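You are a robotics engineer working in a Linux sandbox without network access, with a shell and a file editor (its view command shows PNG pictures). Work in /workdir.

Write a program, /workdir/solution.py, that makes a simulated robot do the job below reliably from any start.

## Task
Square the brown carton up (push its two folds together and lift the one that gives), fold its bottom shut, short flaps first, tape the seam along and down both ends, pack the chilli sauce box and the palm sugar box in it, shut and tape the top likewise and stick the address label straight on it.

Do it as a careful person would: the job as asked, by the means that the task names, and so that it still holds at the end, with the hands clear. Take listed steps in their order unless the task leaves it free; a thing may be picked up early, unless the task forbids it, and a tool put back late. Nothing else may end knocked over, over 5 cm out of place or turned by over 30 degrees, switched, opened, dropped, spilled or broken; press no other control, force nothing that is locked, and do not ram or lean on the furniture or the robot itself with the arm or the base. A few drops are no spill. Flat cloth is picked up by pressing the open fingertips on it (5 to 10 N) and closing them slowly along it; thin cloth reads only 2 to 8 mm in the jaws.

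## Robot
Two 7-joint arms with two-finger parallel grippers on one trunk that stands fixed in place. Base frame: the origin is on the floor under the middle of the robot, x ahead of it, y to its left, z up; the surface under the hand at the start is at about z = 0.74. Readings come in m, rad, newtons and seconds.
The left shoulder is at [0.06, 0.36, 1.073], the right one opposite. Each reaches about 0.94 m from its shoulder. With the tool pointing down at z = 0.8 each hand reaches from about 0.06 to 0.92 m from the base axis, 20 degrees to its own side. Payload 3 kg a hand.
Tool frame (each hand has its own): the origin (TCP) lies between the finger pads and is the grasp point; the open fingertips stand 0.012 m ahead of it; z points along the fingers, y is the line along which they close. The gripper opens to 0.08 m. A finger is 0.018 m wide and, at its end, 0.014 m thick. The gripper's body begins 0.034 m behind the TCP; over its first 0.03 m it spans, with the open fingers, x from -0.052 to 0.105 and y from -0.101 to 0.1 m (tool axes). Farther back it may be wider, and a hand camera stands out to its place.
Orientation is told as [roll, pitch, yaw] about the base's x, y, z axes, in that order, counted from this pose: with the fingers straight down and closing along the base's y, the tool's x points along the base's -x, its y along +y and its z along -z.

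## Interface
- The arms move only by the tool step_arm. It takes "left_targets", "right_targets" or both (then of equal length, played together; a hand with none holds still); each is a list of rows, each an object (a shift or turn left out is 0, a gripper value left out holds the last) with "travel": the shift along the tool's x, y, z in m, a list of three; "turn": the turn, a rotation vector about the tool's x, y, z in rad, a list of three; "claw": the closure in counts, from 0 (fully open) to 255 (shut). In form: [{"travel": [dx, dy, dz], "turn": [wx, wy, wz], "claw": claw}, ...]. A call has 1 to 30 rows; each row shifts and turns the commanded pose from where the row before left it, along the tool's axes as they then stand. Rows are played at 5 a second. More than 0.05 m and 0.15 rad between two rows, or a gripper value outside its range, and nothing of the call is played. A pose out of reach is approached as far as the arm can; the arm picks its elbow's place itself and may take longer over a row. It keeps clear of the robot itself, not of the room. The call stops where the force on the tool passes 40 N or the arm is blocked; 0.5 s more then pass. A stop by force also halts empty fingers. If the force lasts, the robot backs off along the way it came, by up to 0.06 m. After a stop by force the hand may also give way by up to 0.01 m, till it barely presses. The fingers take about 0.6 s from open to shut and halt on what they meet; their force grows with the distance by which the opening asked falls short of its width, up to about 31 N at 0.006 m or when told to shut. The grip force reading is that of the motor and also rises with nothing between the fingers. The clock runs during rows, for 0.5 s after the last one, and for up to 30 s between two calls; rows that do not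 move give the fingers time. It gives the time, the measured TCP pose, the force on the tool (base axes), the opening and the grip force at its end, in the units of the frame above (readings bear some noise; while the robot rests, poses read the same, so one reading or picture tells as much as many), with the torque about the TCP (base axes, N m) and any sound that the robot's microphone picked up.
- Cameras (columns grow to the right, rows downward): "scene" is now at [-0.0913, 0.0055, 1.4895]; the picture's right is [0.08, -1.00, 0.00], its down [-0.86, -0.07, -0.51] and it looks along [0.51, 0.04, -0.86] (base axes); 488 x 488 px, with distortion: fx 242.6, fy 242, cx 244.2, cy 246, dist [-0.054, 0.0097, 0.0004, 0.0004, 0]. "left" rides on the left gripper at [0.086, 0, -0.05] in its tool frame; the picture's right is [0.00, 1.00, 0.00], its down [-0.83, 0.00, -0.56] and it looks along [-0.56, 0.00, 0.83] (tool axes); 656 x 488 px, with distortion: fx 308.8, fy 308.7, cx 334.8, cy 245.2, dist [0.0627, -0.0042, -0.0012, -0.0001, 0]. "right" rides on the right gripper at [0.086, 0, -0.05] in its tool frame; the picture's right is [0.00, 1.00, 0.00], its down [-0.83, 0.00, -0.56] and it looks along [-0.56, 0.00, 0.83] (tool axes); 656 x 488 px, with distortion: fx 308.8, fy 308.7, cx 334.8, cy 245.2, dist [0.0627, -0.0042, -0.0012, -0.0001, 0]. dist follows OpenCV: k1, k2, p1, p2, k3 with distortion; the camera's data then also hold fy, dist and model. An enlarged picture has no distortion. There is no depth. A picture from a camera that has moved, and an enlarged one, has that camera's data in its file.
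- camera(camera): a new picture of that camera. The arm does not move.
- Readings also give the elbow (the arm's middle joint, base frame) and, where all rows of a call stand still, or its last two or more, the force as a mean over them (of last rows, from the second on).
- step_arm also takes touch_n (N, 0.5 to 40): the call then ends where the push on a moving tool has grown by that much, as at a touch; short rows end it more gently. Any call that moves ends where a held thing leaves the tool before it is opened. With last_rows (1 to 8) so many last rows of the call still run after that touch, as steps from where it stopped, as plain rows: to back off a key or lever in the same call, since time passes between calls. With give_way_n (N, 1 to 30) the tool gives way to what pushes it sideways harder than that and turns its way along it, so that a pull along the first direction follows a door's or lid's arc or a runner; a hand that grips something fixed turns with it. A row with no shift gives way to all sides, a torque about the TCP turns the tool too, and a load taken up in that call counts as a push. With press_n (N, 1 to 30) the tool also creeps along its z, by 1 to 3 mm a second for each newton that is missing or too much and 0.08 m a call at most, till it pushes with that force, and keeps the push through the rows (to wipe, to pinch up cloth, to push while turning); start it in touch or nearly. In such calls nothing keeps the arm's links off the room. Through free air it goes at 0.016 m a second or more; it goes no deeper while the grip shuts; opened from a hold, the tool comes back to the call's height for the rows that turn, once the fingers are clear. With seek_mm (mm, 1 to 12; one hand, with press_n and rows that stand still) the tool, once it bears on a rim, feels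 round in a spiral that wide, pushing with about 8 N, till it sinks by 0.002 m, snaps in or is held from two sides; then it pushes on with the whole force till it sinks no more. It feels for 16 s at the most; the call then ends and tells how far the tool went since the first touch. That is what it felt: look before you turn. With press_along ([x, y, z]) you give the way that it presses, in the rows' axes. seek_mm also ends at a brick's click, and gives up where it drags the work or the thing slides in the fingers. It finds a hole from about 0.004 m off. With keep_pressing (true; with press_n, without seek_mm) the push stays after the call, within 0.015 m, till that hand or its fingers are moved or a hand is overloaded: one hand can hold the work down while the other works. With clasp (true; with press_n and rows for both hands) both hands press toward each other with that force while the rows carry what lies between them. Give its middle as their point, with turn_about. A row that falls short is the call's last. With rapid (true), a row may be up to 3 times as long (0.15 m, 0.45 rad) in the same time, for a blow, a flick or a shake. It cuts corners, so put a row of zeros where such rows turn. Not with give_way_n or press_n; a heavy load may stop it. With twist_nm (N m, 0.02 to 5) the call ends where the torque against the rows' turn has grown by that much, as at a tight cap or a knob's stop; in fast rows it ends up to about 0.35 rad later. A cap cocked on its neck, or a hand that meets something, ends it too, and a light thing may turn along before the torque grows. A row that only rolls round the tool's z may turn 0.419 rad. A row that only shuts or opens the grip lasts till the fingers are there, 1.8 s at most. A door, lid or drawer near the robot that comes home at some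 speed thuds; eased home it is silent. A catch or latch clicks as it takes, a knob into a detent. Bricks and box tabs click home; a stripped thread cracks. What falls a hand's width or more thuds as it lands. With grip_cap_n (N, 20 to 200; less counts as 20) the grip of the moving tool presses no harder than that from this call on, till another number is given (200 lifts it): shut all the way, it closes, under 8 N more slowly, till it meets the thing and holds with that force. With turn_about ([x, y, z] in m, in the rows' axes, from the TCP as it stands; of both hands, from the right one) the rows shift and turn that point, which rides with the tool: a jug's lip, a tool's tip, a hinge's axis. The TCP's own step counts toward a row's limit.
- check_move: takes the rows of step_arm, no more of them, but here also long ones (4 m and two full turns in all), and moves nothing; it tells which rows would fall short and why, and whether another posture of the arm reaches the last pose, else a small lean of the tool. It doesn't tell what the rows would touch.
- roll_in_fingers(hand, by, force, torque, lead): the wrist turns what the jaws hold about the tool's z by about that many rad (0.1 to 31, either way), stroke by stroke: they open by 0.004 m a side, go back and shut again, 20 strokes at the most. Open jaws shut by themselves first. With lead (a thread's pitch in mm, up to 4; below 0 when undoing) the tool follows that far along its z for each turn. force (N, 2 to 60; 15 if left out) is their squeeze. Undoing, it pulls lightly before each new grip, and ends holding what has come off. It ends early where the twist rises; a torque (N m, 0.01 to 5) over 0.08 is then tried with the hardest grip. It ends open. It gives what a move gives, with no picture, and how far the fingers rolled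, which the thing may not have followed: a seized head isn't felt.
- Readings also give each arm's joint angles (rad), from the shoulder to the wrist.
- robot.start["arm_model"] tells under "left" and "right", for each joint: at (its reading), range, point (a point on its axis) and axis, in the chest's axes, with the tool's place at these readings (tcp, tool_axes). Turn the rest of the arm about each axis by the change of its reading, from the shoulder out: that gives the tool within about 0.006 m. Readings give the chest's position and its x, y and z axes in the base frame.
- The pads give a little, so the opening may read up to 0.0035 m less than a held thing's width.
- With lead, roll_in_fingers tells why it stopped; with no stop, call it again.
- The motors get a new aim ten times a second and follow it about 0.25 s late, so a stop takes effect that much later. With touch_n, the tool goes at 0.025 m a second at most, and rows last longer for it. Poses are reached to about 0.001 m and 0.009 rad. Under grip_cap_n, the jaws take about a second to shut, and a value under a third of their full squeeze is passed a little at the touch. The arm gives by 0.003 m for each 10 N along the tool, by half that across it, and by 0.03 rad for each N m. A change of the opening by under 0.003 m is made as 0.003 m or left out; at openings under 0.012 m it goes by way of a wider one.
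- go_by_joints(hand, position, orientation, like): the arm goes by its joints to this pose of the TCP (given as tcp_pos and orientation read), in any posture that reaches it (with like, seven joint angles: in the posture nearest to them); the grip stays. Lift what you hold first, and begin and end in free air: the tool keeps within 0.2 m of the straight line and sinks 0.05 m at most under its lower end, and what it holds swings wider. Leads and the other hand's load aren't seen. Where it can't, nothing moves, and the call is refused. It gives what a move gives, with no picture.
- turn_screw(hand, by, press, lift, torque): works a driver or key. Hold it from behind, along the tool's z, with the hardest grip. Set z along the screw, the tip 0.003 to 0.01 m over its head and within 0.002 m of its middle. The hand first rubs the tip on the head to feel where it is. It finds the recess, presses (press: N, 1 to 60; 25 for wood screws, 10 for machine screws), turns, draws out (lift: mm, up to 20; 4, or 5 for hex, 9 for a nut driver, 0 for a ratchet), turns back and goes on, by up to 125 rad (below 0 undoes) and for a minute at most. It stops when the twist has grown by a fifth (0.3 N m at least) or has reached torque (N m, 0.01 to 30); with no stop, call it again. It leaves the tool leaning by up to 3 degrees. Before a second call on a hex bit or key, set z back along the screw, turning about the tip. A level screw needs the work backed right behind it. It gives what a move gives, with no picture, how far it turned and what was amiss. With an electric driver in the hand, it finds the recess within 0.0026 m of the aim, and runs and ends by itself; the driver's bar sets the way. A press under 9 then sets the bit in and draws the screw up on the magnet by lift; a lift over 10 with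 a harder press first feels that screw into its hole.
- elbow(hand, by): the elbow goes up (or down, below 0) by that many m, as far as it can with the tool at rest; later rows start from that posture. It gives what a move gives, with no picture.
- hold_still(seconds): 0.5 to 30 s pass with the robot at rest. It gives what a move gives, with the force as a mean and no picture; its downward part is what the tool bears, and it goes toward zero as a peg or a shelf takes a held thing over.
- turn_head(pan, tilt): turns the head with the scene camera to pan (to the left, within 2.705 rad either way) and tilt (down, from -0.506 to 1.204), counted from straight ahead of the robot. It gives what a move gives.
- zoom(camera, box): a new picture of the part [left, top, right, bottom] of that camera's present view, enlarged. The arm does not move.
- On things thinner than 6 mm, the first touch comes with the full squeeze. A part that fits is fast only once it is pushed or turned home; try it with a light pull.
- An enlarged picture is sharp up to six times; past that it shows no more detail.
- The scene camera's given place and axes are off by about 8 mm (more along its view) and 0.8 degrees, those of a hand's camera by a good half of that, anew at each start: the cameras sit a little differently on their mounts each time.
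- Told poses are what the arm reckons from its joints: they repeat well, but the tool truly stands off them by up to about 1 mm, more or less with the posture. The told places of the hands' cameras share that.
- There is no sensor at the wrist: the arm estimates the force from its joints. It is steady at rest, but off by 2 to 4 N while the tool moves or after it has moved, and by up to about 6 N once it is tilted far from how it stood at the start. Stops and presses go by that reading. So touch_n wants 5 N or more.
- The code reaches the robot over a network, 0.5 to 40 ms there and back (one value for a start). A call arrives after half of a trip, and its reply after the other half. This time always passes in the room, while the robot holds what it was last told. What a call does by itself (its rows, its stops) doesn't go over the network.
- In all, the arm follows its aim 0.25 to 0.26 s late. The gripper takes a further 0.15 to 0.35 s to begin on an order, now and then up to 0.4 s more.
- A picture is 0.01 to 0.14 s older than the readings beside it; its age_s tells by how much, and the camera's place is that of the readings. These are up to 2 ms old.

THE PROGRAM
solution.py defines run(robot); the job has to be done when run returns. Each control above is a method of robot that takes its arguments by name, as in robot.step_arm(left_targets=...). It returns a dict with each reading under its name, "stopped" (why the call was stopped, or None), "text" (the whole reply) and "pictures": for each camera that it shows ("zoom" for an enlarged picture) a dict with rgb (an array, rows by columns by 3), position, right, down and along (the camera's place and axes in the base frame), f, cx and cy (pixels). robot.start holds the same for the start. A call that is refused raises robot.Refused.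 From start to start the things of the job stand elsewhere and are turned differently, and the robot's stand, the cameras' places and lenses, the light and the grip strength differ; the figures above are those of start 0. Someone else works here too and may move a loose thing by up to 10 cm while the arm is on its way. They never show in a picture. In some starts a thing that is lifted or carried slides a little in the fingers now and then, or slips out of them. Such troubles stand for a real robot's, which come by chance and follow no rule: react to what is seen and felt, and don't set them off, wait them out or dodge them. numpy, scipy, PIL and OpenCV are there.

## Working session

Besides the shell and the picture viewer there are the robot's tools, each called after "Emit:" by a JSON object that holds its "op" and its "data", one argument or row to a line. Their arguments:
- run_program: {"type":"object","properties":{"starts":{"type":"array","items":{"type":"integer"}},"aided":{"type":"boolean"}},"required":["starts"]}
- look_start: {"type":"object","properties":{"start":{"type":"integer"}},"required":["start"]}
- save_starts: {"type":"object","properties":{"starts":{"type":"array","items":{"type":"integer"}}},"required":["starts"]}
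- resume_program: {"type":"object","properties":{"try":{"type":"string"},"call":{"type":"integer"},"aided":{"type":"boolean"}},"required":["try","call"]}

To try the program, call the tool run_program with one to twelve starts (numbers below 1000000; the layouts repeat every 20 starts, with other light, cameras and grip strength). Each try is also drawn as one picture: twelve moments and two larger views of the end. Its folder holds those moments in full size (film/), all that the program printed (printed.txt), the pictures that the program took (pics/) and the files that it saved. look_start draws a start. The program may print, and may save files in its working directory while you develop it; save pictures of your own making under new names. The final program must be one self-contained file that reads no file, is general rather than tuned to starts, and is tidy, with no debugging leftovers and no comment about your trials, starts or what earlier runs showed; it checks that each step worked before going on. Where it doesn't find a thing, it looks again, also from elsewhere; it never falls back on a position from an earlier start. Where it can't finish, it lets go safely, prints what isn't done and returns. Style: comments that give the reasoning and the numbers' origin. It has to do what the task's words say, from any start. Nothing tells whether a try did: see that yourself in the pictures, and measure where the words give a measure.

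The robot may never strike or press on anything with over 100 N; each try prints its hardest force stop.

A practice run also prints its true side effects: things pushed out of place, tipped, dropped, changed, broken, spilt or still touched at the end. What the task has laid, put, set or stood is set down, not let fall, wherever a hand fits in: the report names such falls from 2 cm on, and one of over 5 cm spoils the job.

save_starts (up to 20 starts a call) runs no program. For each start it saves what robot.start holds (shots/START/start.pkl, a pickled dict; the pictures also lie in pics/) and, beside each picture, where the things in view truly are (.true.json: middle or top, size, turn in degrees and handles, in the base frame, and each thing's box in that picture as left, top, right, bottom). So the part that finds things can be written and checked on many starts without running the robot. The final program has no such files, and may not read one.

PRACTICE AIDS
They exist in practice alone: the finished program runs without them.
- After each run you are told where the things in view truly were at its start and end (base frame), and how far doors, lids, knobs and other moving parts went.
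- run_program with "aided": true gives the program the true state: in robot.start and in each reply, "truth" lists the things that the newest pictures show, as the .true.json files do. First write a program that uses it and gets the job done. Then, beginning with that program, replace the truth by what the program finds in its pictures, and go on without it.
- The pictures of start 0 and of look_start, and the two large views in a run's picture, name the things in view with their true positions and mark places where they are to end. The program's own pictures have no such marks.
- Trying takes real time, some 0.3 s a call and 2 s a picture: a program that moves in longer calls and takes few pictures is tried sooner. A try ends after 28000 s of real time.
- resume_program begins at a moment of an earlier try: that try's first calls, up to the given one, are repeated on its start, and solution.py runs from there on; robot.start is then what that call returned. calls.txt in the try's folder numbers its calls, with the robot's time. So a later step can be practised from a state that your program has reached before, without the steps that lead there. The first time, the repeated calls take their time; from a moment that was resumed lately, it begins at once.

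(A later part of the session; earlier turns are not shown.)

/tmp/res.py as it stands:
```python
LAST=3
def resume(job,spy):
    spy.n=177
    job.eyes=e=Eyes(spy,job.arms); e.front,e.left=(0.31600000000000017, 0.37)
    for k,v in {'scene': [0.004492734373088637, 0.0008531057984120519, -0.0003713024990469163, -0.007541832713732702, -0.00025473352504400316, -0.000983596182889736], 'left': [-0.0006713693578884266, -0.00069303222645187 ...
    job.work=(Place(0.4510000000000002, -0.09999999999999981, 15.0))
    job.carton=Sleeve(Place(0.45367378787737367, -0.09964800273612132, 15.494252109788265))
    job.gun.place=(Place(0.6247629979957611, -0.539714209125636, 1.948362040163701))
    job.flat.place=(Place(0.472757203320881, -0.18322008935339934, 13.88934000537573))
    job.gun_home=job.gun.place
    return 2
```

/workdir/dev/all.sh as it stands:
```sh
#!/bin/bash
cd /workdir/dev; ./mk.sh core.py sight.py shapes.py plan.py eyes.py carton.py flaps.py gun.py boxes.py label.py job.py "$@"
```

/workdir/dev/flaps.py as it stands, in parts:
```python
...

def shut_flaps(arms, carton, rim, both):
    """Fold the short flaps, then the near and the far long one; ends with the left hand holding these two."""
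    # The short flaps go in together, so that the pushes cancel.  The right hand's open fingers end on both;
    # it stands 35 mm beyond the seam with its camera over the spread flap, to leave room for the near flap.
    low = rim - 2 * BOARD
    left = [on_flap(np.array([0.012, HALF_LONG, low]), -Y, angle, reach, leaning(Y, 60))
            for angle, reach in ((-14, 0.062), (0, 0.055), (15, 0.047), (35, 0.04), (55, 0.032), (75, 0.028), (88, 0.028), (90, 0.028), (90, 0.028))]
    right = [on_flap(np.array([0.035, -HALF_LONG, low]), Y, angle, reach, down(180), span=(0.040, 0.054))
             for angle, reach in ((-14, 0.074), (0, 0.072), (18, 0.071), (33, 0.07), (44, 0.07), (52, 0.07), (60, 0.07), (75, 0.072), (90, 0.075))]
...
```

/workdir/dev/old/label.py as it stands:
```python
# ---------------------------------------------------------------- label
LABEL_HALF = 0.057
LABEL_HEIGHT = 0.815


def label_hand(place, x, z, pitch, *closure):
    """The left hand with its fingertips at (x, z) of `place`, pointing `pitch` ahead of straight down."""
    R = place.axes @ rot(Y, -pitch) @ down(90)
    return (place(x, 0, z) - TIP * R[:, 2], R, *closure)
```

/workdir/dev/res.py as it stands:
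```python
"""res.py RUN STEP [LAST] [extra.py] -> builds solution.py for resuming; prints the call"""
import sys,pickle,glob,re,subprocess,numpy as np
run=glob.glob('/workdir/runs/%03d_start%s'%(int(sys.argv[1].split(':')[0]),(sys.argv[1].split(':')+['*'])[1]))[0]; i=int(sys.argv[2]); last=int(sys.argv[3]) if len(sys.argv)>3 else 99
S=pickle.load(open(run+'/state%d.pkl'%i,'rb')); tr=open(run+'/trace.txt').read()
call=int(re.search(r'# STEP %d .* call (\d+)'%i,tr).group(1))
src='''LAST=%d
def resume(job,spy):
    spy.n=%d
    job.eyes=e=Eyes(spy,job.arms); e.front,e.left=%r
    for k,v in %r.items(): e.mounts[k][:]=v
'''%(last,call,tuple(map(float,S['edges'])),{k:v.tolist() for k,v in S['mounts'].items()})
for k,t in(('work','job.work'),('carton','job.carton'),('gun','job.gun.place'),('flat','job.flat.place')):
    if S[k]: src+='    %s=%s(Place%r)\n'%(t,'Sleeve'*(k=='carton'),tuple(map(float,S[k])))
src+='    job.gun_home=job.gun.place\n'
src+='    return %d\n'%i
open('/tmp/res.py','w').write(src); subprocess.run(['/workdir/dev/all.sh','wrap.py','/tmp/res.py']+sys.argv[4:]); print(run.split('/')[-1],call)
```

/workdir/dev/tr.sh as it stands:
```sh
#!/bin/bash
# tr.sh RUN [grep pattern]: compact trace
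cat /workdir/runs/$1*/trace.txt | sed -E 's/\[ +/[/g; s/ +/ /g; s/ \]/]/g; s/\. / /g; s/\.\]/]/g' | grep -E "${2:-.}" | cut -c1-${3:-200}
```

```bash
cd /workdir/dev; ./tr.sh 101_start410 'shut_flaps|hold_seam|locate' 215 | sed -E 's/ step +//; s/w0\.[0-9]* //g; s/shut_flaps//' | sed -E '/ l\[.* r\[/s/q\[[^]]*\]//g' | grep -v '^[0-9 :]* r\['; python3 res.py 99:418 2 3
```

```text
317 553 go_b :994 l[0.496 0.08 1.1] F[-0 -0 -0] q[-0.7 -0.5 1 2.5 1.7 1.2 -2] 
318 558 go_b :994 r[0.628 -0.443 1.1] F[-3 2 -2] q[-1.5 0.8 1.7 1.9 -0.8 1.4 -3] 
319 560:995 l[0.532 -0.018 0.903] F[-0 -2 -1]  r[0.618 -0.261 0.921] F[-1 2 -1]  
320 561:996 l[0.536 -0.034 0.9] F[0 0 0]  r[0.613 -0.243 0.923] F[-0 2 -2]  
321 563:996 l[0.54 -0.046 0.893] F[-1 3 3]  r[0.607 -0.224 0.921] F[0 -3 -3]  
322 564:996 l[0.543 -0.059 0.883] F[-0 3 9]  r[0.603 -0.206 0.914] F[0 -5 -1]  
323 565:996 l[0.544 -0.062 0.872] F[0 0 10]  r[0.6 -0.195 0.907] F[-1 -2 0]  
324 566:996 l[0.545 -0.066 0.865] F[2 -2 11]  r[0.598 -0.186 0.9] F[0 -4 2]  
325 567:996 l[0.545 -0.067 0.859] F[1 0 8]  r[0.596 -0.18 0.892] F[-2 -3 2]  
326 569:996 l[0.545 -0.067 0.858] F[1 0 8]  r[0.594 -0.169 0.874] F[0 -1 3]  
327 570:996 l[0.545 -0.067 0.856] F[-0 -2 2]  r[0.592 -0.163 0.855] F[1 0 5]  
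328 571:1004 l[0.53 -0.01 0.894] F[-1 -0 -0] q[-1.6 -0.6 2.1 2.3 2.2 1.1 -2.3] 
329 573 withdraw:240 l[0.53 -0.009 1.05] F[1 -2 -1] q[-1.1 -0.2 1.6 2.3 1.8 0.8 -2.1] 
330 576 go_b  withdraw:241 l[0.42 0.33 1.08] F[2 0 -1] q[0 -0.6 0 2.6 0 1.1 0.1] 
331 580 go_b :1006 l[0.354 -0.128 1.004] F[0 -1 -0] q[-0.5 0.6 1.5 2.4 -1.9 0.5 1.5] 
332 582:1007 l[0.355 -0.128 0.892] F[1 -0 0] q[-0.3 0.8 1.2 2.3 -2.3 0.6 1.8] 
333 583:1008 l[0.376 -0.136 0.877] F[-12 4 10] q[-0.2 0.8 1.2 2.3 -2.3 0.6 1.7] 
334 584:1008 l[0.39 -0.134 0.891] F[1 -1 -0] q[-0.3 0.8 1.2 2.3 -2.3 0.6 1.7] 
335 586:1008 l[0.409 -0.13 0.911] F[-2 -2 1] q[-0.3 0.8 1.2 2.2 -2.2 0.5 1.6] 
336 587:1008 l[0.435 -0.122 0.921] F[-1 1 -2] q[-0.3 0.8 1.2 2.2 -2.1 0.5 1.6] 
337 588:1008 l[0.46 -0.116 0.915] F[0 -1 1] q[-0.3 0.8 1.1 2.2 -2.1 0.4 1.5] 
338 590:1008 l[0.479 -0.112 0.903] F[1 -2 4] q[-0.3 0.9 1.1 2.1 -2.2 0.4 1.5] 
340 594:1011 l[0.493 -0.109 0.886] F[2 -2 6] q[-0.3 0.9 1.1 2.1 -2.2 0.6 1.6] 
341 595:1011 l[0.5 -0.108 0.862] F[4 -3 6] q[-0.2 0.9 1.1 2.1 -2.2 0.7 1.8] 
350 607:1021 l[0.476 -0.093 0.9] F[0 1 -0] q[-0.3 0.8 1.2 2.2 -2.1 0.7 1.8] 
351 609 withdraw:240 l[0.475 -0.094 1.049] F[2 0 -1] q[-0.6 0.6 1.5 2.2 -1.7 0.6 1.5] 
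352 612 go_b  withdraw:241 l[0.42 0.33 1.08] F[3 0 -1] q[0 -0.6 0 2.6 0 1.1 0.1] 
353 615 hold_seam:1030 l[0.537 -0.074 0.865] F[2 1 1] q[0.4 0.5 0.3 2.1 0.2 0.3 -0.8] 
354 617 hold_seam:1033 l[0.537 -0.074 0.86] F[-1 2 7] q[0.4 0.5 0.3 2.1 0.2 0.3 -0.8] 
358 zoom loc locate:706 scene
# locate shut carton (0.5607, -0.1721, 14.5 deg) err 1.5 -1.0 0.5 skew -1.6 0.83
1644 /workdir/solution.py
099_start418 177
```

Emit:
{"op": "resume_program", "data": {
  "try": "099_start418",
  "call": 177,
  "aided": true
}}

```text
start 418: the program ran to its end; ended at 330 s after 43 calls; force stops 0; side effects: none; picture: runs/102_start418/film.png
truly, at the start (base frame, m): brown carton middle [0.559, -0.166, 0.742], turned -118.0 degrees; chilli sauce box middle [0.46, 0.091, 0.775], turned -13.0 degrees; brown carton inside top [0.52, -0.145, 0.828], turned -118.0 degrees; palm sugar box middle [0.57, 0.27, 0.765], turned -123.0 degrees; address label middle [0.625, 0.055, 0.815], turned -83.0 degrees; brown carton back top flap middle [0.56, -0.36, 0.752], turned to 0.0 degrees (shut 90.0, open 0.0); brown carton back wall middle [0.478, -0.315, 0.752], turned to 178.0 degrees (shut 90.0, open 0.0); brown carton front top flap middle [0.641, -0.211, 0.742], turned to 0.0 degrees (shut 90.0, open 0.0); brown carton back bottom flap middle [0.395, -0.271, 0.752], turned to 0.0 degrees (shut 90.0, open 0.0); label feeder middle [0.651, 0.059, 0.777], turned -83.0 degrees; brown carton left top flap middle [0.655, -0.178, 0.749], turned to 0.0 degrees (shut 90.0, open 0.0); brown carton left wall middle [0.576, -0.135, 0.749], turned to 2.0 degrees (shut 90.0, open 0.0); brown carton front bottom flap middle [0.476, -0.121, 0.742], turned to 0.0 degrees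 (shut 90.0, open 0.0); red tape gun middle [0.621, -0.54, 0.769], turned 2.0 degrees; brown carton left bottom flap middle [0.497, -0.092, 0.749], turned to 0.0 degrees (shut 90.0, open 0.0); leaflet middle [0.867, -0.207, 0.873], turned -80.0 degrees
truly, at the end (base frame, m): brown carton middle [0.298, -0.174, 0.876], turned -74.0 degrees; chilli sauce box middle [0.701, 0.21, 0.775], turned -30.0 degrees; brown carton inside top [0.381, -0.15, 0.921], turned -74.0 degrees; palm sugar box middle [0.57, 0.27, 0.765], turned -123.0 degrees; address label middle [0.625, 0.057, 0.815], turned -84.0 degrees; brown carton left bottom flap middle [0.354, -0.084, 0.949], turned to 52.9 degrees (shut 90.0, open 0.0); brown carton left wall middle [0.351, -0.049, 0.876], turned to 78.7 degrees (shut 90.0, open 0.0); brown carton back bottom flap middle [0.499, -0.15, 0.958], turned to -43.4 degrees (shut 90.0, open 0.0); brown carton back wall middle [0.471, -0.158, 0.876], turned to 101.3 degrees (shut 90.0, open 0.0); brown carton left top flap middle [0.351, -0.05, 0.787], turned to 0.7 degrees (shut 90.0, open 0.0); brown carton front bottom flap middle [0.285, -0.178, 0.968], turned to -17.8 degrees (shut 90.0, open 0.0); brown carton back top flap middle [0.471, -0.158, 0.783], turned to 0.2 degrees (shut 90.0, open 0.0); brown carton right bottom flap middle [0.415, -0.25, 0.95], turned to 51.6 degrees (shut 90.0, open 0.0); brown carton front top flap middle [0.299, -0.174, 0.783], turned to 1.1 degrees (shut 90.0, open 0.0); brown carton right wall middle [0.418, -0.283, 0.876], turned to 78.7 degrees (shut 90.0, open 0.0); label feeder middle [0.651, 0.06, 0.777], turned -84.0 degrees
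truly, parts that move: brown carton back top flap turns from 90 (shut) to 0 (open) degrees: 0 at the start, -10.6 to 2.2 on the way, 0.2 at the end; brown carton back wall turns from 90 (shut) to 0 (open) degrees: 178 at the start, 84.7 to 178 on the way, 101.3 at the end; brown carton front top flap turns from 90 (shut) to 0 (open) degrees: 0 at the start, 0 to 7.9 on the way, 1.1 at the end; brown carton back bottom flap turns from 90 (shut) to 0 (open) degrees: 0 at the start, -66.9 to 0 on the way, -43.4 at the end; brown carton left top flap turns from 90 (shut) to 0 (open) degrees: 0 at the start, -0.5 to 1.7 on the way, 0.7 at the end; brown carton left wall turns from 90 (shut) to 0 (open) degrees: 2 at the start, 2 to 95.3 on the way, 78.7 at the end; brown carton front bottom flap turns from 90 (shut) to 0 (open) degrees: 0 at the start, -19.7 to 0 on the way, -17.8 at the end; brown carton left bottom flap turns from 90 (shut) to 0 (open) degrees: 0 at the start, 0 to 90.7 on the way, 52.9 at the end
SPY 178  __init__:608 None ['stops so far: 4, the hardest at 40 N']
done t=328 calls 220 real 70
```

```bash
cd /workdir/dev; ./tr.sh 102_start418 'shut_flaps|hold_seam|locate' 215 | sed -E 's/ step +//; s/w0\.[0-9]* //g; s/shut_flaps//' | grep -v ' r\['
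```

```text
180 262 go_b :994 l[0.384 0.151 1.1] F[-1 -1 5] q[-0.2 -0.9 0.5 2.9 1.5 1.2 -1.9] 
191 280:1004 l[0.422 0.062 0.978] F[-2 -2 4] q[-0.3 -0.3 0.9 2.7 2 0.9 -2.3] 
192 280 withdraw:240 l[0.421 0.061 1.05] F[-1 -2 4] q[-0.3 -0.5 0.8 2.7 1.8 1 -2.1] 
193 284 go_b  withdraw:241 l[0.42 0.33 1.08] F[-1 -1 -0] q[0 -0.6 0 2.6 0 1.1 0.1] 
194 289 go_b :1006 l[0.275 -0.053 1.087] F[-0 -1 4] q[-1.2 0.7 2.2 2.7 -1.5 0.6 1.3] 
195 290:1007 l[0.274 -0.053 1.015] F[-0 -1 4] q[-1.1 0.6 2.1 2.7 -1.8 0.5 1.6] 
196 292:1008 l[0.303 -0.061 0.996] F[-1 0 3] q[-1 0.5 1.9 2.6 -1.9 0.4 1.7] 
197 293:1008 l[0.329 -0.054 1.006] F[-1 -1 4] q[-1 0.5 1.9 2.6 -1.9 0.4 1.6] 
198 294:1008 l[0.353 -0.046 1] F[-1 -1 4] q[-1 0.5 1.8 2.6 -2 0.3 1.6] 
199 296:1008 l[0.372 -0.042 0.987] F[-0 -1 4] q[-0.9 0.5 1.7 2.5 -2 0.3 1.6] 
201 300:1011 l[0.385 -0.039 0.968] F[-1 -1 4] q[-0.8 0.5 1.6 2.5 -2 0.5 1.8] 
202 301:1011 l[0.392 -0.039 0.945] F[-0 -2 8] q[-0.7 0.5 1.5 2.5 -2 0.7 1.9] 
211 313:1021 l[0.367 -0.024 0.984] F[1 -1 3] q[-1 0.5 1.9 2.6 -1.9 0.7 1.8] 
212 314 withdraw:240 l[0.367 -0.023 1.051] F[0 -0 3] q[-1.1 0.7 2.1 2.6 -1.7 0.8 1.6] 
213 318 go_b  withdraw:241 l[0.42 0.33 1.08] F[-0 -1 -1] q[0 -0.6 0.1 2.6 0 1.1 0.1] 
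214 321 hold_seam:1030 l[0.427 -0.006 0.959] F[-0 -1 12] q[0.6 -0 0.1 2.5 0.5 0.4 -0.9] 
215 322 hold_seam:1033 l[0.428 -0.006 0.955] F[-4 -1 28] q[0.6 -0 0.1 2.5 0.5 0.3 -0.9] 
219 zoom loc locate:706 scene
220 zoom loc locate:706 scene
# locate shut carton (0.3882, -0.1671, 16.6 deg) err 3.3 -2.0 0.6 skew 11.6 0.77
```

```bash
cd /workdir/dev && wc -l *.py *.sh | tail -50; cat all.sh; cat core.py
```

```text
    88 base.py
    76 boxes.py
    38 boxset.py
   219 carton.py
    31 clr.py
   241 core.py
    46 dbg.py
    57 dry.py
    40 e1.py
    65 e2.py
    49 e3.py
     4 ed.py
   140 eyes.py
    27 findset.py
   101 flaps.py
    23 gripset.py
   174 gun.py
    12 gunset.py
    21 ikset.py
   200 job.py
    41 kin.py
    49 label.py
    19 lib.py
    38 locset.py
    15 margins.py
    13 mont.py
    29 parkset.py
    52 plan.py
    16 res.py
    13 rollset.py
    10 rooms.py
    42 shapes.py
   231 sight.py
    14 sq.py
    11 sq17.py
    44 sweep.py
    23 sweep2.py
    23 tapeset.py
    18 truth.py
    44 vis.py
    14 wallset.py
    82 wrap.py
    33 xdrop.py
     2 all.sh
     3 mk.sh
     3 tr.sh
  2534 total
#!/bin/bash
cd /workdir/dev; ./mk.sh core.py sight.py shapes.py plan.py eyes.py carton.py flaps.py gun.py boxes.py label.py job.py "$@"
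from contextlib import suppress

import cv2
import numpy as np
from scipy import ndimage, optimize
from scipy.spatial.transform import Rotation

X, Y, Z = np.eye(3)
HANDS = ("left", "right")
TABLE = 0.74
TIP = 0.012  # the fingertips stand this far ahead of the TCP
OPEN, SHUT = 0, 255


class Trouble(Exception):
    """A step did not come out as it should."""


class Blocked(Trouble):
    """A hand did not get where it was to go."""


class Short(Blocked):
    """A pose is out of the arm's reach."""


class Slipped(Trouble):
    """The held thing left the fingers."""


# ---------------------------------------------------------------- geometry

def sin(degrees):
    return np.sin(np.radians(degrees))


def cos(degrees):
    return np.cos(np.radians(degrees))


def unit(v):
    return np.asarray(v, float) / np.linalg.norm(v)


def rot(axis, degrees):
    return Rotation.from_rotvec(unit(axis) * np.radians(degrees)).as_matrix()


def wrap(degrees, period=360):
    return (degrees + period / 2) % period - period / 2


def at_height(p, z):
    return np.array([p[0], p[1], z])


def down(yaw=0):
    """Fingers straight down; at yaw 0 they close along y and the camera is on the robot's side."""
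    return rot(Z, yaw) @ np.diag([-1.0, 1.0, -1.0])


def leaning(outward, lean):
    """Wrist leant `lean` degrees toward the level direction `outward`, camera on that side."""
    z = -cos(lean) * Z - sin(lean) * outward
    x = cos(lean) * outward - sin(lean) * Z
    return np.column_stack([x, np.cross(z, x), z])


def claw(opening):
    return int(round(255 * (1 - opening / 0.08)))


def raised(pose, by, *closure):
    return (pose[0] + by * Z, pose[1], *closure)


class Place:
    """A spot on the table with a heading: local x and y are shifted and turned, z stays the height."""
    SLACK = np.array([0.001, 0.001, 0.3])  # changes of about the same weight in a fit

    def __init__(self, x, y, yaw=0.0):
        self.origin = np.array([x, y, 0.0])
        self.yaw = yaw
        self.axes = rot(Z, yaw)

    def __call__(self, *p):
        return self.origin + self.axes @ np.ravel(p)

    def points(self, local):
        return self.origin + local @ self.axes.T

    def local(self, p):
        return (np.asarray(p) - self.origin) @ self.axes

    def way(self, poses):
        return [(self(p), self.axes @ R, *rest) for p, R, *rest in poses]

    def toward(self, other, share):
        spot = self.origin + share * (other.origin - self.origin)
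        return Place(*spot[:2], self.yaw + share * (other.yaw - self.yaw))

    def changed(self, x, y, yaw):
        return Place(self.origin[0] + x, self.origin[1] + y, self.yaw + yaw)

    def moved(self, x, y):
        return Place(*self(x, y, 0)[:2], self.yaw)

    def turned(self, degrees):
        return self.changed(0, 0, degrees)

    def near(self, other, distance, degrees):
        return np.linalg.norm(self.origin - other.origin) < distance and abs(wrap(self.yaw - other.yaw)) < degrees

    def __repr__(self):
        return f"({self.origin[0]:.4f}, {self.origin[1]:.4f}, {self.yaw:.1f} deg)"


# ---------------------------------------------------------------- motion
SHOULDER = {"left": np.array([0.06, 0.36, 0]), "right": np.array([0.06, -0.36, 0])}
REST = {"left": (np.array([0.42, 0.33, 1.08]), down()), "right": (np.array([0.45, -0.52, 1.14]), down())}
ELBOW_UP = (0, -0.1, 0, 2.4, 0, 0.85, 0)


class Arms:
    """Turns poses in the base frame into the relative rows of step_arm."""

    def __init__(self, robot):
        self.robot = robot
        self.reading = robot.start
        self.aim = {hand: self.pose(hand) for hand in HANDS}

    def pose(self, hand):
        turn = Rotation.from_euler("xyz", self.reading[hand + "_orientation"]).as_matrix()
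        return np.array(self.reading[hand + "_tcp_pos"]), turn @ down()

    def force(self, hand):
        return np.array(self.reading[hand + "_contact_force"])

    def width(self, hand):
        return self.reading[hand + "_width"]

    def holds(self, hand):
        return self.reading[hand + "_finger_force"] > 10 and self.width(hand) > 0.01

    def heard(self, sound):
        return any(sound in line for line in self.reading["text"].splitlines() if line.startswith("heard"))

    def move(self, left=None, right=None, step=0.045, turn=0.14, **options):
        """Go through the poses (position, axes[, claw]) in straight lines, both hands in step.

        `step` (m) and `turn` (rad) are the longest row, at 5 rows a second.  Returns True where
        an asked-for touch ended the move; any other stop, or falling short, raises Trouble.
        """
        ways = {hand: way if isinstance(way, list) else [way]
                for hand, way in zip(HANDS, (left, right)) if way is not None}
        rows = {hand: [] for hand in ways}
        poses = {hand: [self.aim[hand]] for hand in ways}
        for goals in zip(*ways.values()):
            legs = []
            for hand, goal in zip(ways, goals):
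                p, R = poses[hand][-1]
                legs.append((hand, p, R, goal[0] - p, Rotation.from_matrix(R.T @ goal[1]).as_rotvec(), goal[2:]))
            count = max(max(np.linalg.norm(leg[3]) / step, np.linalg.norm(leg[4]) / turn) for leg in legs)
            count = max(1, int(np.ceil(count - 1e-6)))
            for hand, p, R, shift, spin, closure in legs:
                for i in range(1, count + 1):
                    row = {"travel": (poses[hand][-1][1].T @ shift / count).tolist(), "turn": (spin / count).tolist()}
                    if closure and i == 1:
                        row["claw"] = int(closure[0])
                    rows[hand].append(row)
                    poses[hand].append((p + shift * i / count, R @ Rotation.from_rotvec(spin * i / count).as_matrix()))
        total = len(next(iter(rows.values())))
        for first in range(0, total, 30):
            for hand in ways:
                self.aim[hand] = poses[hand][min(first + 30, total)]
            reading = self.robot.step_arm(**{hand + "_targets": rows[hand][first:first + 30] for hand in ways}, **options)
            if self.take(reading, ways, "touch_n" in options):
                return True
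        return False

    def bend(self, step, **ways):
        """Go slowly from pose to pose, since creases resist a quick bend; one that stops the arms is tried again at half the speed."""
        for goals in zip(*ways.values()):
            try:
                self.move(**dict(zip(ways, goals)), step=step)
            except Blocked:
                self.move(**dict(zip(ways, goals)), step=step / 2)

    def take(self, reading, moved, touching=False):
        """Note a call's reply.  After a stop, or a pose out of reach, the rows go on from where the hand is."""
        self.reading, stopped = reading, reading["stopped"]
        short = {hand: line for hand in moved for line in reading["text"].splitlines()
                 if line.startswith(hand + " hand out of reach") and self.off_aim(hand, 0.003)}
        for hand in HANDS:
            if hand in short or stopped:
                self.aim[hand] = self.pose(hand)
        if stopped and "left the tool" in stopped:
            raise Slipped(stopped)
        if stopped and not touching:
            raise Blocked(stopped)
        if short:
            raise Short(" ".join(short.values()))
        return bool(stopped)

    def swing(self, hand, pose, like):
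        """Go by the joints, into the posture nearest to `like`, so that what follows starts well within their range."""
        turn = Rotation.from_matrix(pose[1] @ down().T).as_euler("xyz")
        try:
            reading = self.robot.go_by_joints(hand=hand, position=pose[0].tolist(), orientation=turn.tolist(), like=list(like))
        except self.robot.Refused as refusal:
            raise Trouble(str(refusal))
        self.take(reading, [hand])
        self.aim[hand] = self.pose(hand)

    def off_aim(self, hand, distance):
        (p, R), (aim_p, aim_R) = self.pose(hand), self.aim[hand]
        return np.linalg.norm(p - aim_p) > distance or Rotation.from_matrix(R.T @ aim_R).magnitude() > 10 * distance

    def go(self, hand, way, **options):
        return self.move(**{hand: way}, **options)

    def shifted(self, hand, by, *closure):
        p, R = self.aim[hand]
        return (p + by, R, *closure)

    def shift(self, hand, by, **options):
        return self.go(hand, self.shifted(hand, by), **options)

    def grip(self, hand, closure, **options):
        self.take(self.robot.step_arm(**{hand + "_targets": [{"claw": int(closure)}]}, **options), [hand])
        return self.width(hand)

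    def withdraw(self, *hands):
        """Straight up over everything on the table, then out of the head's view."""
        for hand in hands or HANDS:
            p, R = self.aim[hand]
            if np.linalg.norm(p - REST[hand][0]) > 0.005:
                if p[2] < 1.05:
                    with suppress(Short):
                        self.go(hand, (at_height(p, 1.05), R))
                self.swing(hand, REST[hand], ELBOW_UP)
```

```bash
cd /workdir/dev && cat job.py plan.py
```

```text
# ---------------------------------------------------------------- the job
class Job:
    def __init__(self, robot):
        self.robot, self.arms = robot, Arms(robot)
        self.flat = Thing("flat carton", [FLAT], range(-90, 90, 4), [FLAT_ROUGH])
        self.gun = Thing("tape gun", GUN_SHAPES, range(-180, 180, 6), GUN_ROUGHS)
        self.label = Thing("address label", [LABEL], range(-60, 61, 5))
        self.feeder = Thing("label feeder", [FEEDER], ())
        self.chilli, self.sugar = Box("chilli sauce box", CHILLI, "red"), Box("palm sugar box", SUGAR, "yellow")
        self.chilli.beside, self.sugar.beside = [self.sugar, self.feeder], [self.chilli, self.feeder]
        self.eyes = self.work = self.carton = self.gun_home = None

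    def steps(self):
        return [("make room for the carton", self.prepare),
                ("square the carton up", self.square_up),
                ("fold its bottom shut", lambda: self.shut(RIM_BOTTOM_UP)),
                ("tape its bottom", lambda: self.tape(RIM_BOTTOM_UP)),
                ("turn it upright", self.turn_upright),
                ("pack the chilli sauce box", lambda: self.pack(self.chilli, 1, 18, 0.8205)),
                ("pack the palm sugar box", lambda: self.pack(self.sugar, -1, 9, 0.808)),
                ("fold its top shut", lambda: self.shut(RIM_UPRIGHT)),
                ("tape its top", lambda: self.tape(RIM_UPRIGHT)),
                ("stick the label on", self.stick_label)]

    def see_carton(self, shape, state, near=None):
        self.arms.withdraw()
        self.carton = self.eyes.locate(shape, Sleeve(near) if near else self.carton, state)

    def see_held_carton(self, rim):
        self.carton = self.eyes.locate(shut_shape(rim), self.carton, "shut", in_view=0.6)

    def prepare(self):
        self.arms.withdraw()
        self.eyes = Eyes(self.robot, self.arms)
        self.eyes.calibrate(self.flat)
        self.make_room()

    def make_room(self):
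        """Park the boxes and slide the carton to the work place, one at a time, looking afresh after each."""
        eyes = self.eyes
        for _ in range(8):
            self.gun_home, self.feeder.place = eyes.find(self.gun), eyes.find(self.label)
            for thing in (self.chilli, self.sugar, self.flat):
                eyes.find(thing)
            best = choose_work_place(eyes.front, self.feeder.footprint() + self.gun.footprint())
            if not (self.work and self.work.near(best, 0.025, 6)):
                self.work = best
            goal = self.work.moved(0, -0.085)  # the flat carton's middle, with its lower long wall on the work place
            way = [footprint(FLAT_ROUGH, self.flat.place.toward(goal, share))[0] for share in np.linspace(0, 1, 5)]
            for box, room in ((self.sugar, WORK_ROOM), (self.chilli, WORK_ROOM + WRIST_ROOM)):
                taken = placed(self.work, room) + way
                if gap(box.footprint(), taken) < 0.005:
                    others = [part for thing in (self.label, *box.beside) for part in thing.footprint()]
                    spot = choose_parking(box, taken, others, eyes.front, eyes.left)
                    if not box.place.near(spot, 0.02, 180):
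                        with suppress(Slipped):
                            park_box(self.arms, eyes, box, spot)
                            box.place = spot
                        self.arms.withdraw("left")
                        break
            else:
                if self.flat.place.near(goal, 0.008, 2):
                    return
                with suppress(Blocked):
                    slide_flat(self.arms, self.flat.place, goal)
                self.arms.withdraw()
        raise Trouble("the work place does not come clear")

    def square_up(self):
        for _ in range(3):
            crease = self.flat.place.moved(0, -0.035)  # between the two lower walls
            if take_folds(self.arms, crease):
                break
            self.arms.withdraw()
            self.make_room()
        else:
            raise Trouble("the folds do not come between the hands")
        open_sleeve(self.arms, crease)
        self.carton = Sleeve(self.flat.place.moved(0, 0.06), 17, lying=True)
        self.see_carton(LYING, "opened")
        stand_bottom_up(self.arms, self.carton, self.work)
        self.see_carton(open_shape(RIM_BOTTOM_UP), "standing on its flaps", self.work)
        spread(self.arms, self.carton, RIM_BOTTOM_UP, both=False)
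        self.see_carton(open_shape(RIM_BOTTOM_UP, (0, 45)), "standing with its far flap spread")

    def shut(self, rim):
        shut_flaps(self.arms, self.carton, rim, both=rim == RIM_UPRIGHT)
        self.arms.withdraw("right")
        self.see_held_carton(rim)

    def tape(self, rim):
        """One strip up the right end and along the seam; then the carton is turned round for the other end."""
        shape = shut_shape(rim)
        self.strip(rim, 0.112)
        self.see_carton(shape, "held shut by the tape")
        turn_round(self.arms, self.carton, self.work, rim + BOARD)
        self.see_carton(shape, "turned round", self.work)
        hold_seam(self.arms, self.carton, rim, 0.004)
        self.strip(rim, -0.06)
        self.see_carton(shape, "held shut by the tape")

    def strip(self, rim, until):
        """Lay a strip while the left hand holds the flaps; where it fails, another goes over it."""
        arms, eyes = self.arms, self.eyes
        for _ in range(8):
            with suppress(Slipped):
                self.fetch_gun()
                grip = see_grip(arms, eyes)
                if grip.slide < 0.02:  # else it is put down and taken afresh
                    lay_strip(arms, self.carton, rim, grip, until)
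                    grip = see_grip(arms, eyes)
                put_gun(arms, self.gun_home, self.carton.yaw, grip)
            self.tidy_gun()
            self.see_held_carton(rim)
            if tape_lies(arms, eyes, self.carton, rim, 0.105):
                return
            hold_seam(arms, self.carton, rim, 0.003)
        raise Trouble("the tape does not lie along the seam")

    def fetch_gun(self):
        left_at = self.gun.place
        grip_gun(self.arms, self.eyes, self.gun)
        if not self.gun.place.near(left_at, 0.02, 10):  # someone has put it elsewhere, and there it shall stay
            self.gun_home = self.gun.place
        self.arms.go("right", raising_way(self.gun.place, self.carton.yaw, Grip())[1:], step=0.03)

    def tidy_gun(self):
        for _ in range(8):
            self.arms.grip("right", OPEN)
            self.arms.withdraw("right")
            if self.eyes.find(self.gun, ["right"]).near(self.gun_home, 0.02, 10) and self.gun.shape is GUN:
                return
            with suppress(Slipped, Blocked):
                right_gun(self.arms, self.eyes, self.gun, self.gun_home)
        raise Trouble("the gun does not come back to its place")

    def turn_upright(self):
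        stand_upright(self.arms, self.carton, self.work)
        self.see_carton(open_shape(RIM_UPRIGHT), "upright", self.work)
        spread(self.arms, self.carton, RIM_UPRIGHT, both=True)
        self.see_carton(open_shape(RIM_UPRIGHT, (45, 45)), "upright with its flaps spread")

    def pack(self, box, *how):
        for _ in range(4):
            self.eyes.find(box)
            with suppress(Slipped):
                pack_box(self.arms, self.eyes, box, self.carton, *how)
            done = packed(self.arms, self.eyes, box, self.carton)
            self.see_carton(open_shape(RIM_UPRIGHT, (45, 45)), "upright with its flaps spread")
            if done:
                box.place = None
                return
        raise Trouble(f"the {box.name} is not in the carton")

    def stick_label(self):
        arms, eyes, top = self.arms, self.eyes, RIM_UPRIGHT + BOARD
        room = placed(eyes.find(self.label), LABEL_ROOM)
        clear = next(place for y in np.arange(0, 1, 0.01) for place in [self.carton.changed(0, -y, 0)]
                     if gap(footprint(shut_shape(RIM_UPRIGHT), place), room) > 0.01)
        if not clear.near(self.carton, 0.005, 1):
            swivel(arms, self.carton, clear, HALF_LONG + BOARD, top)
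            self.see_carton(shut_shape(RIM_UPRIGHT), "clear of the feeder", clear)
        for _ in range(3):
            spot = self.carton.moved(0.045, 0).turned(-90)  # on the far flap, which carries all of it
            with suppress(Slipped):
                take_label(arms, eyes, self.label)
                lay_label(arms, spot, top)
                press_label(arms, spot, top)
            self.see_carton(shut_shape(RIM_UPRIGHT), "shut")
            slant = label_slant(eyes, self.carton.moved(0.045, 0).turned(-90), top)
            if slant is not None:
                if slant > 5:
                    raise Trouble(f"the label lies {slant:.0f} degrees askew")
                return
            if fit([eyes.close_up(LABEL, self.label.place)], LABEL, self.label.place)[1] < 0.6:
                raise Trouble("the label is neither on the carton nor on the feeder")
        raise Trouble("the label does not come off the feeder")

    def let_go(self):
        """Lower what a hand still holds till it stands; then open the hands and draw them away."""
        for hand in HANDS:
            with suppress(Trouble, self.robot.Refused):
                if self.arms.holds(hand):
                    p, R = self.arms.aim[hand]
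                    self.arms.go(hand, (at_height(p, TABLE + 0.025), R), step=0.005, touch_n=6)
                self.arms.grip(hand, OPEN)
                self.arms.withdraw(hand)


def run(robot):
    job = Job(robot)
    steps = job.steps()
    for done, (_, step) in enumerate(steps):
        try:
            step()
        except (Trouble, robot.Refused) as trouble:
            job.let_go()
            print(f"Stopped, since {trouble}.  Not done: {'; '.join(name for name, _ in steps[done:])}.")
            return
    print("The carton is packed, taped and labelled.")
# ---------------------------------------------------------------- room on the table
def patch(xs, ys):
    return block(xs, ys, (TABLE,))[[0, 2, 3, 1]]


def footprint(shape, place):
    """The shape's parts seen from above, as convex polygons."""
    return [place.points(corners[hull(corners[:, :2])]) for corners, _ in shape]


def gap(these, those):
    """The least room between two lists of convex polygons (below 0: they overlap)."""
    def apart(a, b):
        sides = np.roll(a, -1, 0) - a
        outward = np.column_stack([sides[:, 1], -sides[:, 0]]) / np.linalg.norm(sides, axis=1)[:, None]
        return ((b @ outward.T).min(0) - (a * outward).sum(1)).max()

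    return min(max(apart(a[:, :2], b[:, :2]), apart(b[:, :2], a[:, :2])) for a in these for b in those)


# What the carton, the hands and the left wrist sweep round the work place, lower than the other things' tops.
WORK_ROOM = [patch((-0.15, 0.15), (-0.295, 0.25)), patch((-0.105, 0.105), (-0.345, 0.31))]
WRIST_ROOM = [patch((-0.06, 0.1), (0.31, 0.46))]
# What the left hand and its camera sweep before the label, in the label's place.
LABEL_ROOM = [patch((-0.2, 0), (-0.05, 0.115))]


def placed(place, polygons):
    return [place.points(polygon) for polygon in polygons]


def choose_work_place(front, fixed):
    """Near the table's front edge, and as near as `fixed` things allow to where both arms have most range in their joints."""
    def cost(place):
        room = gap(placed(place, WORK_ROOM + WRIST_ROOM), fixed)
        return abs(place.origin[0] - 0.5) + abs(place.origin[1] + 0.08) + 0.004 * abs(place.yaw - 15) + 20 * max(0.015 - room, 0)

    # The standing carton's near corner lies 0.12 before its middle.
    return min((Place(front + x, y, yaw) for x in (0.135, 0.15) for y in np.arange(-0.34, 0.02, 0.01) for yaw in (5, 10, 15, 20)), key=cost)


def choose_parking(box, taken, others, front, left):
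    """The nearest spot at the table's left end that is clear of `taken` and leaves room for the fingers beside the `others`."""
    def cost(place):
        foot, fingers = footprint(box.shape, place), [place.points(patch((-0.02, 0.02), (-0.06, 0.06)))]
        to_edge = min(foot[0][:, 0].min() - front, left - foot[0][:, 1].max())
        room = min(gap(foot, taken + others), gap(fingers, others) + 0.01, to_edge + 0.01)
        return np.linalg.norm(place.origin - box.place.origin) + 0.001 * abs(place.yaw + 45) + 20 * max(0.025 - room, 0)

    spots = grid(front + np.arange(0.04, 0.5, 0.015), left - np.arange(0.04, 0.25, 0.015), 0).reshape(-1, 3)
    spots = spots[np.linalg.norm(spots - SHOULDER["left"], axis=1) < 0.77]  # the reach of a hand that points down
    return min((Place(x, y, yaw) for x, y, _ in spots for yaw in (-90, -60, -30, 0, 15)), key=cost)
```

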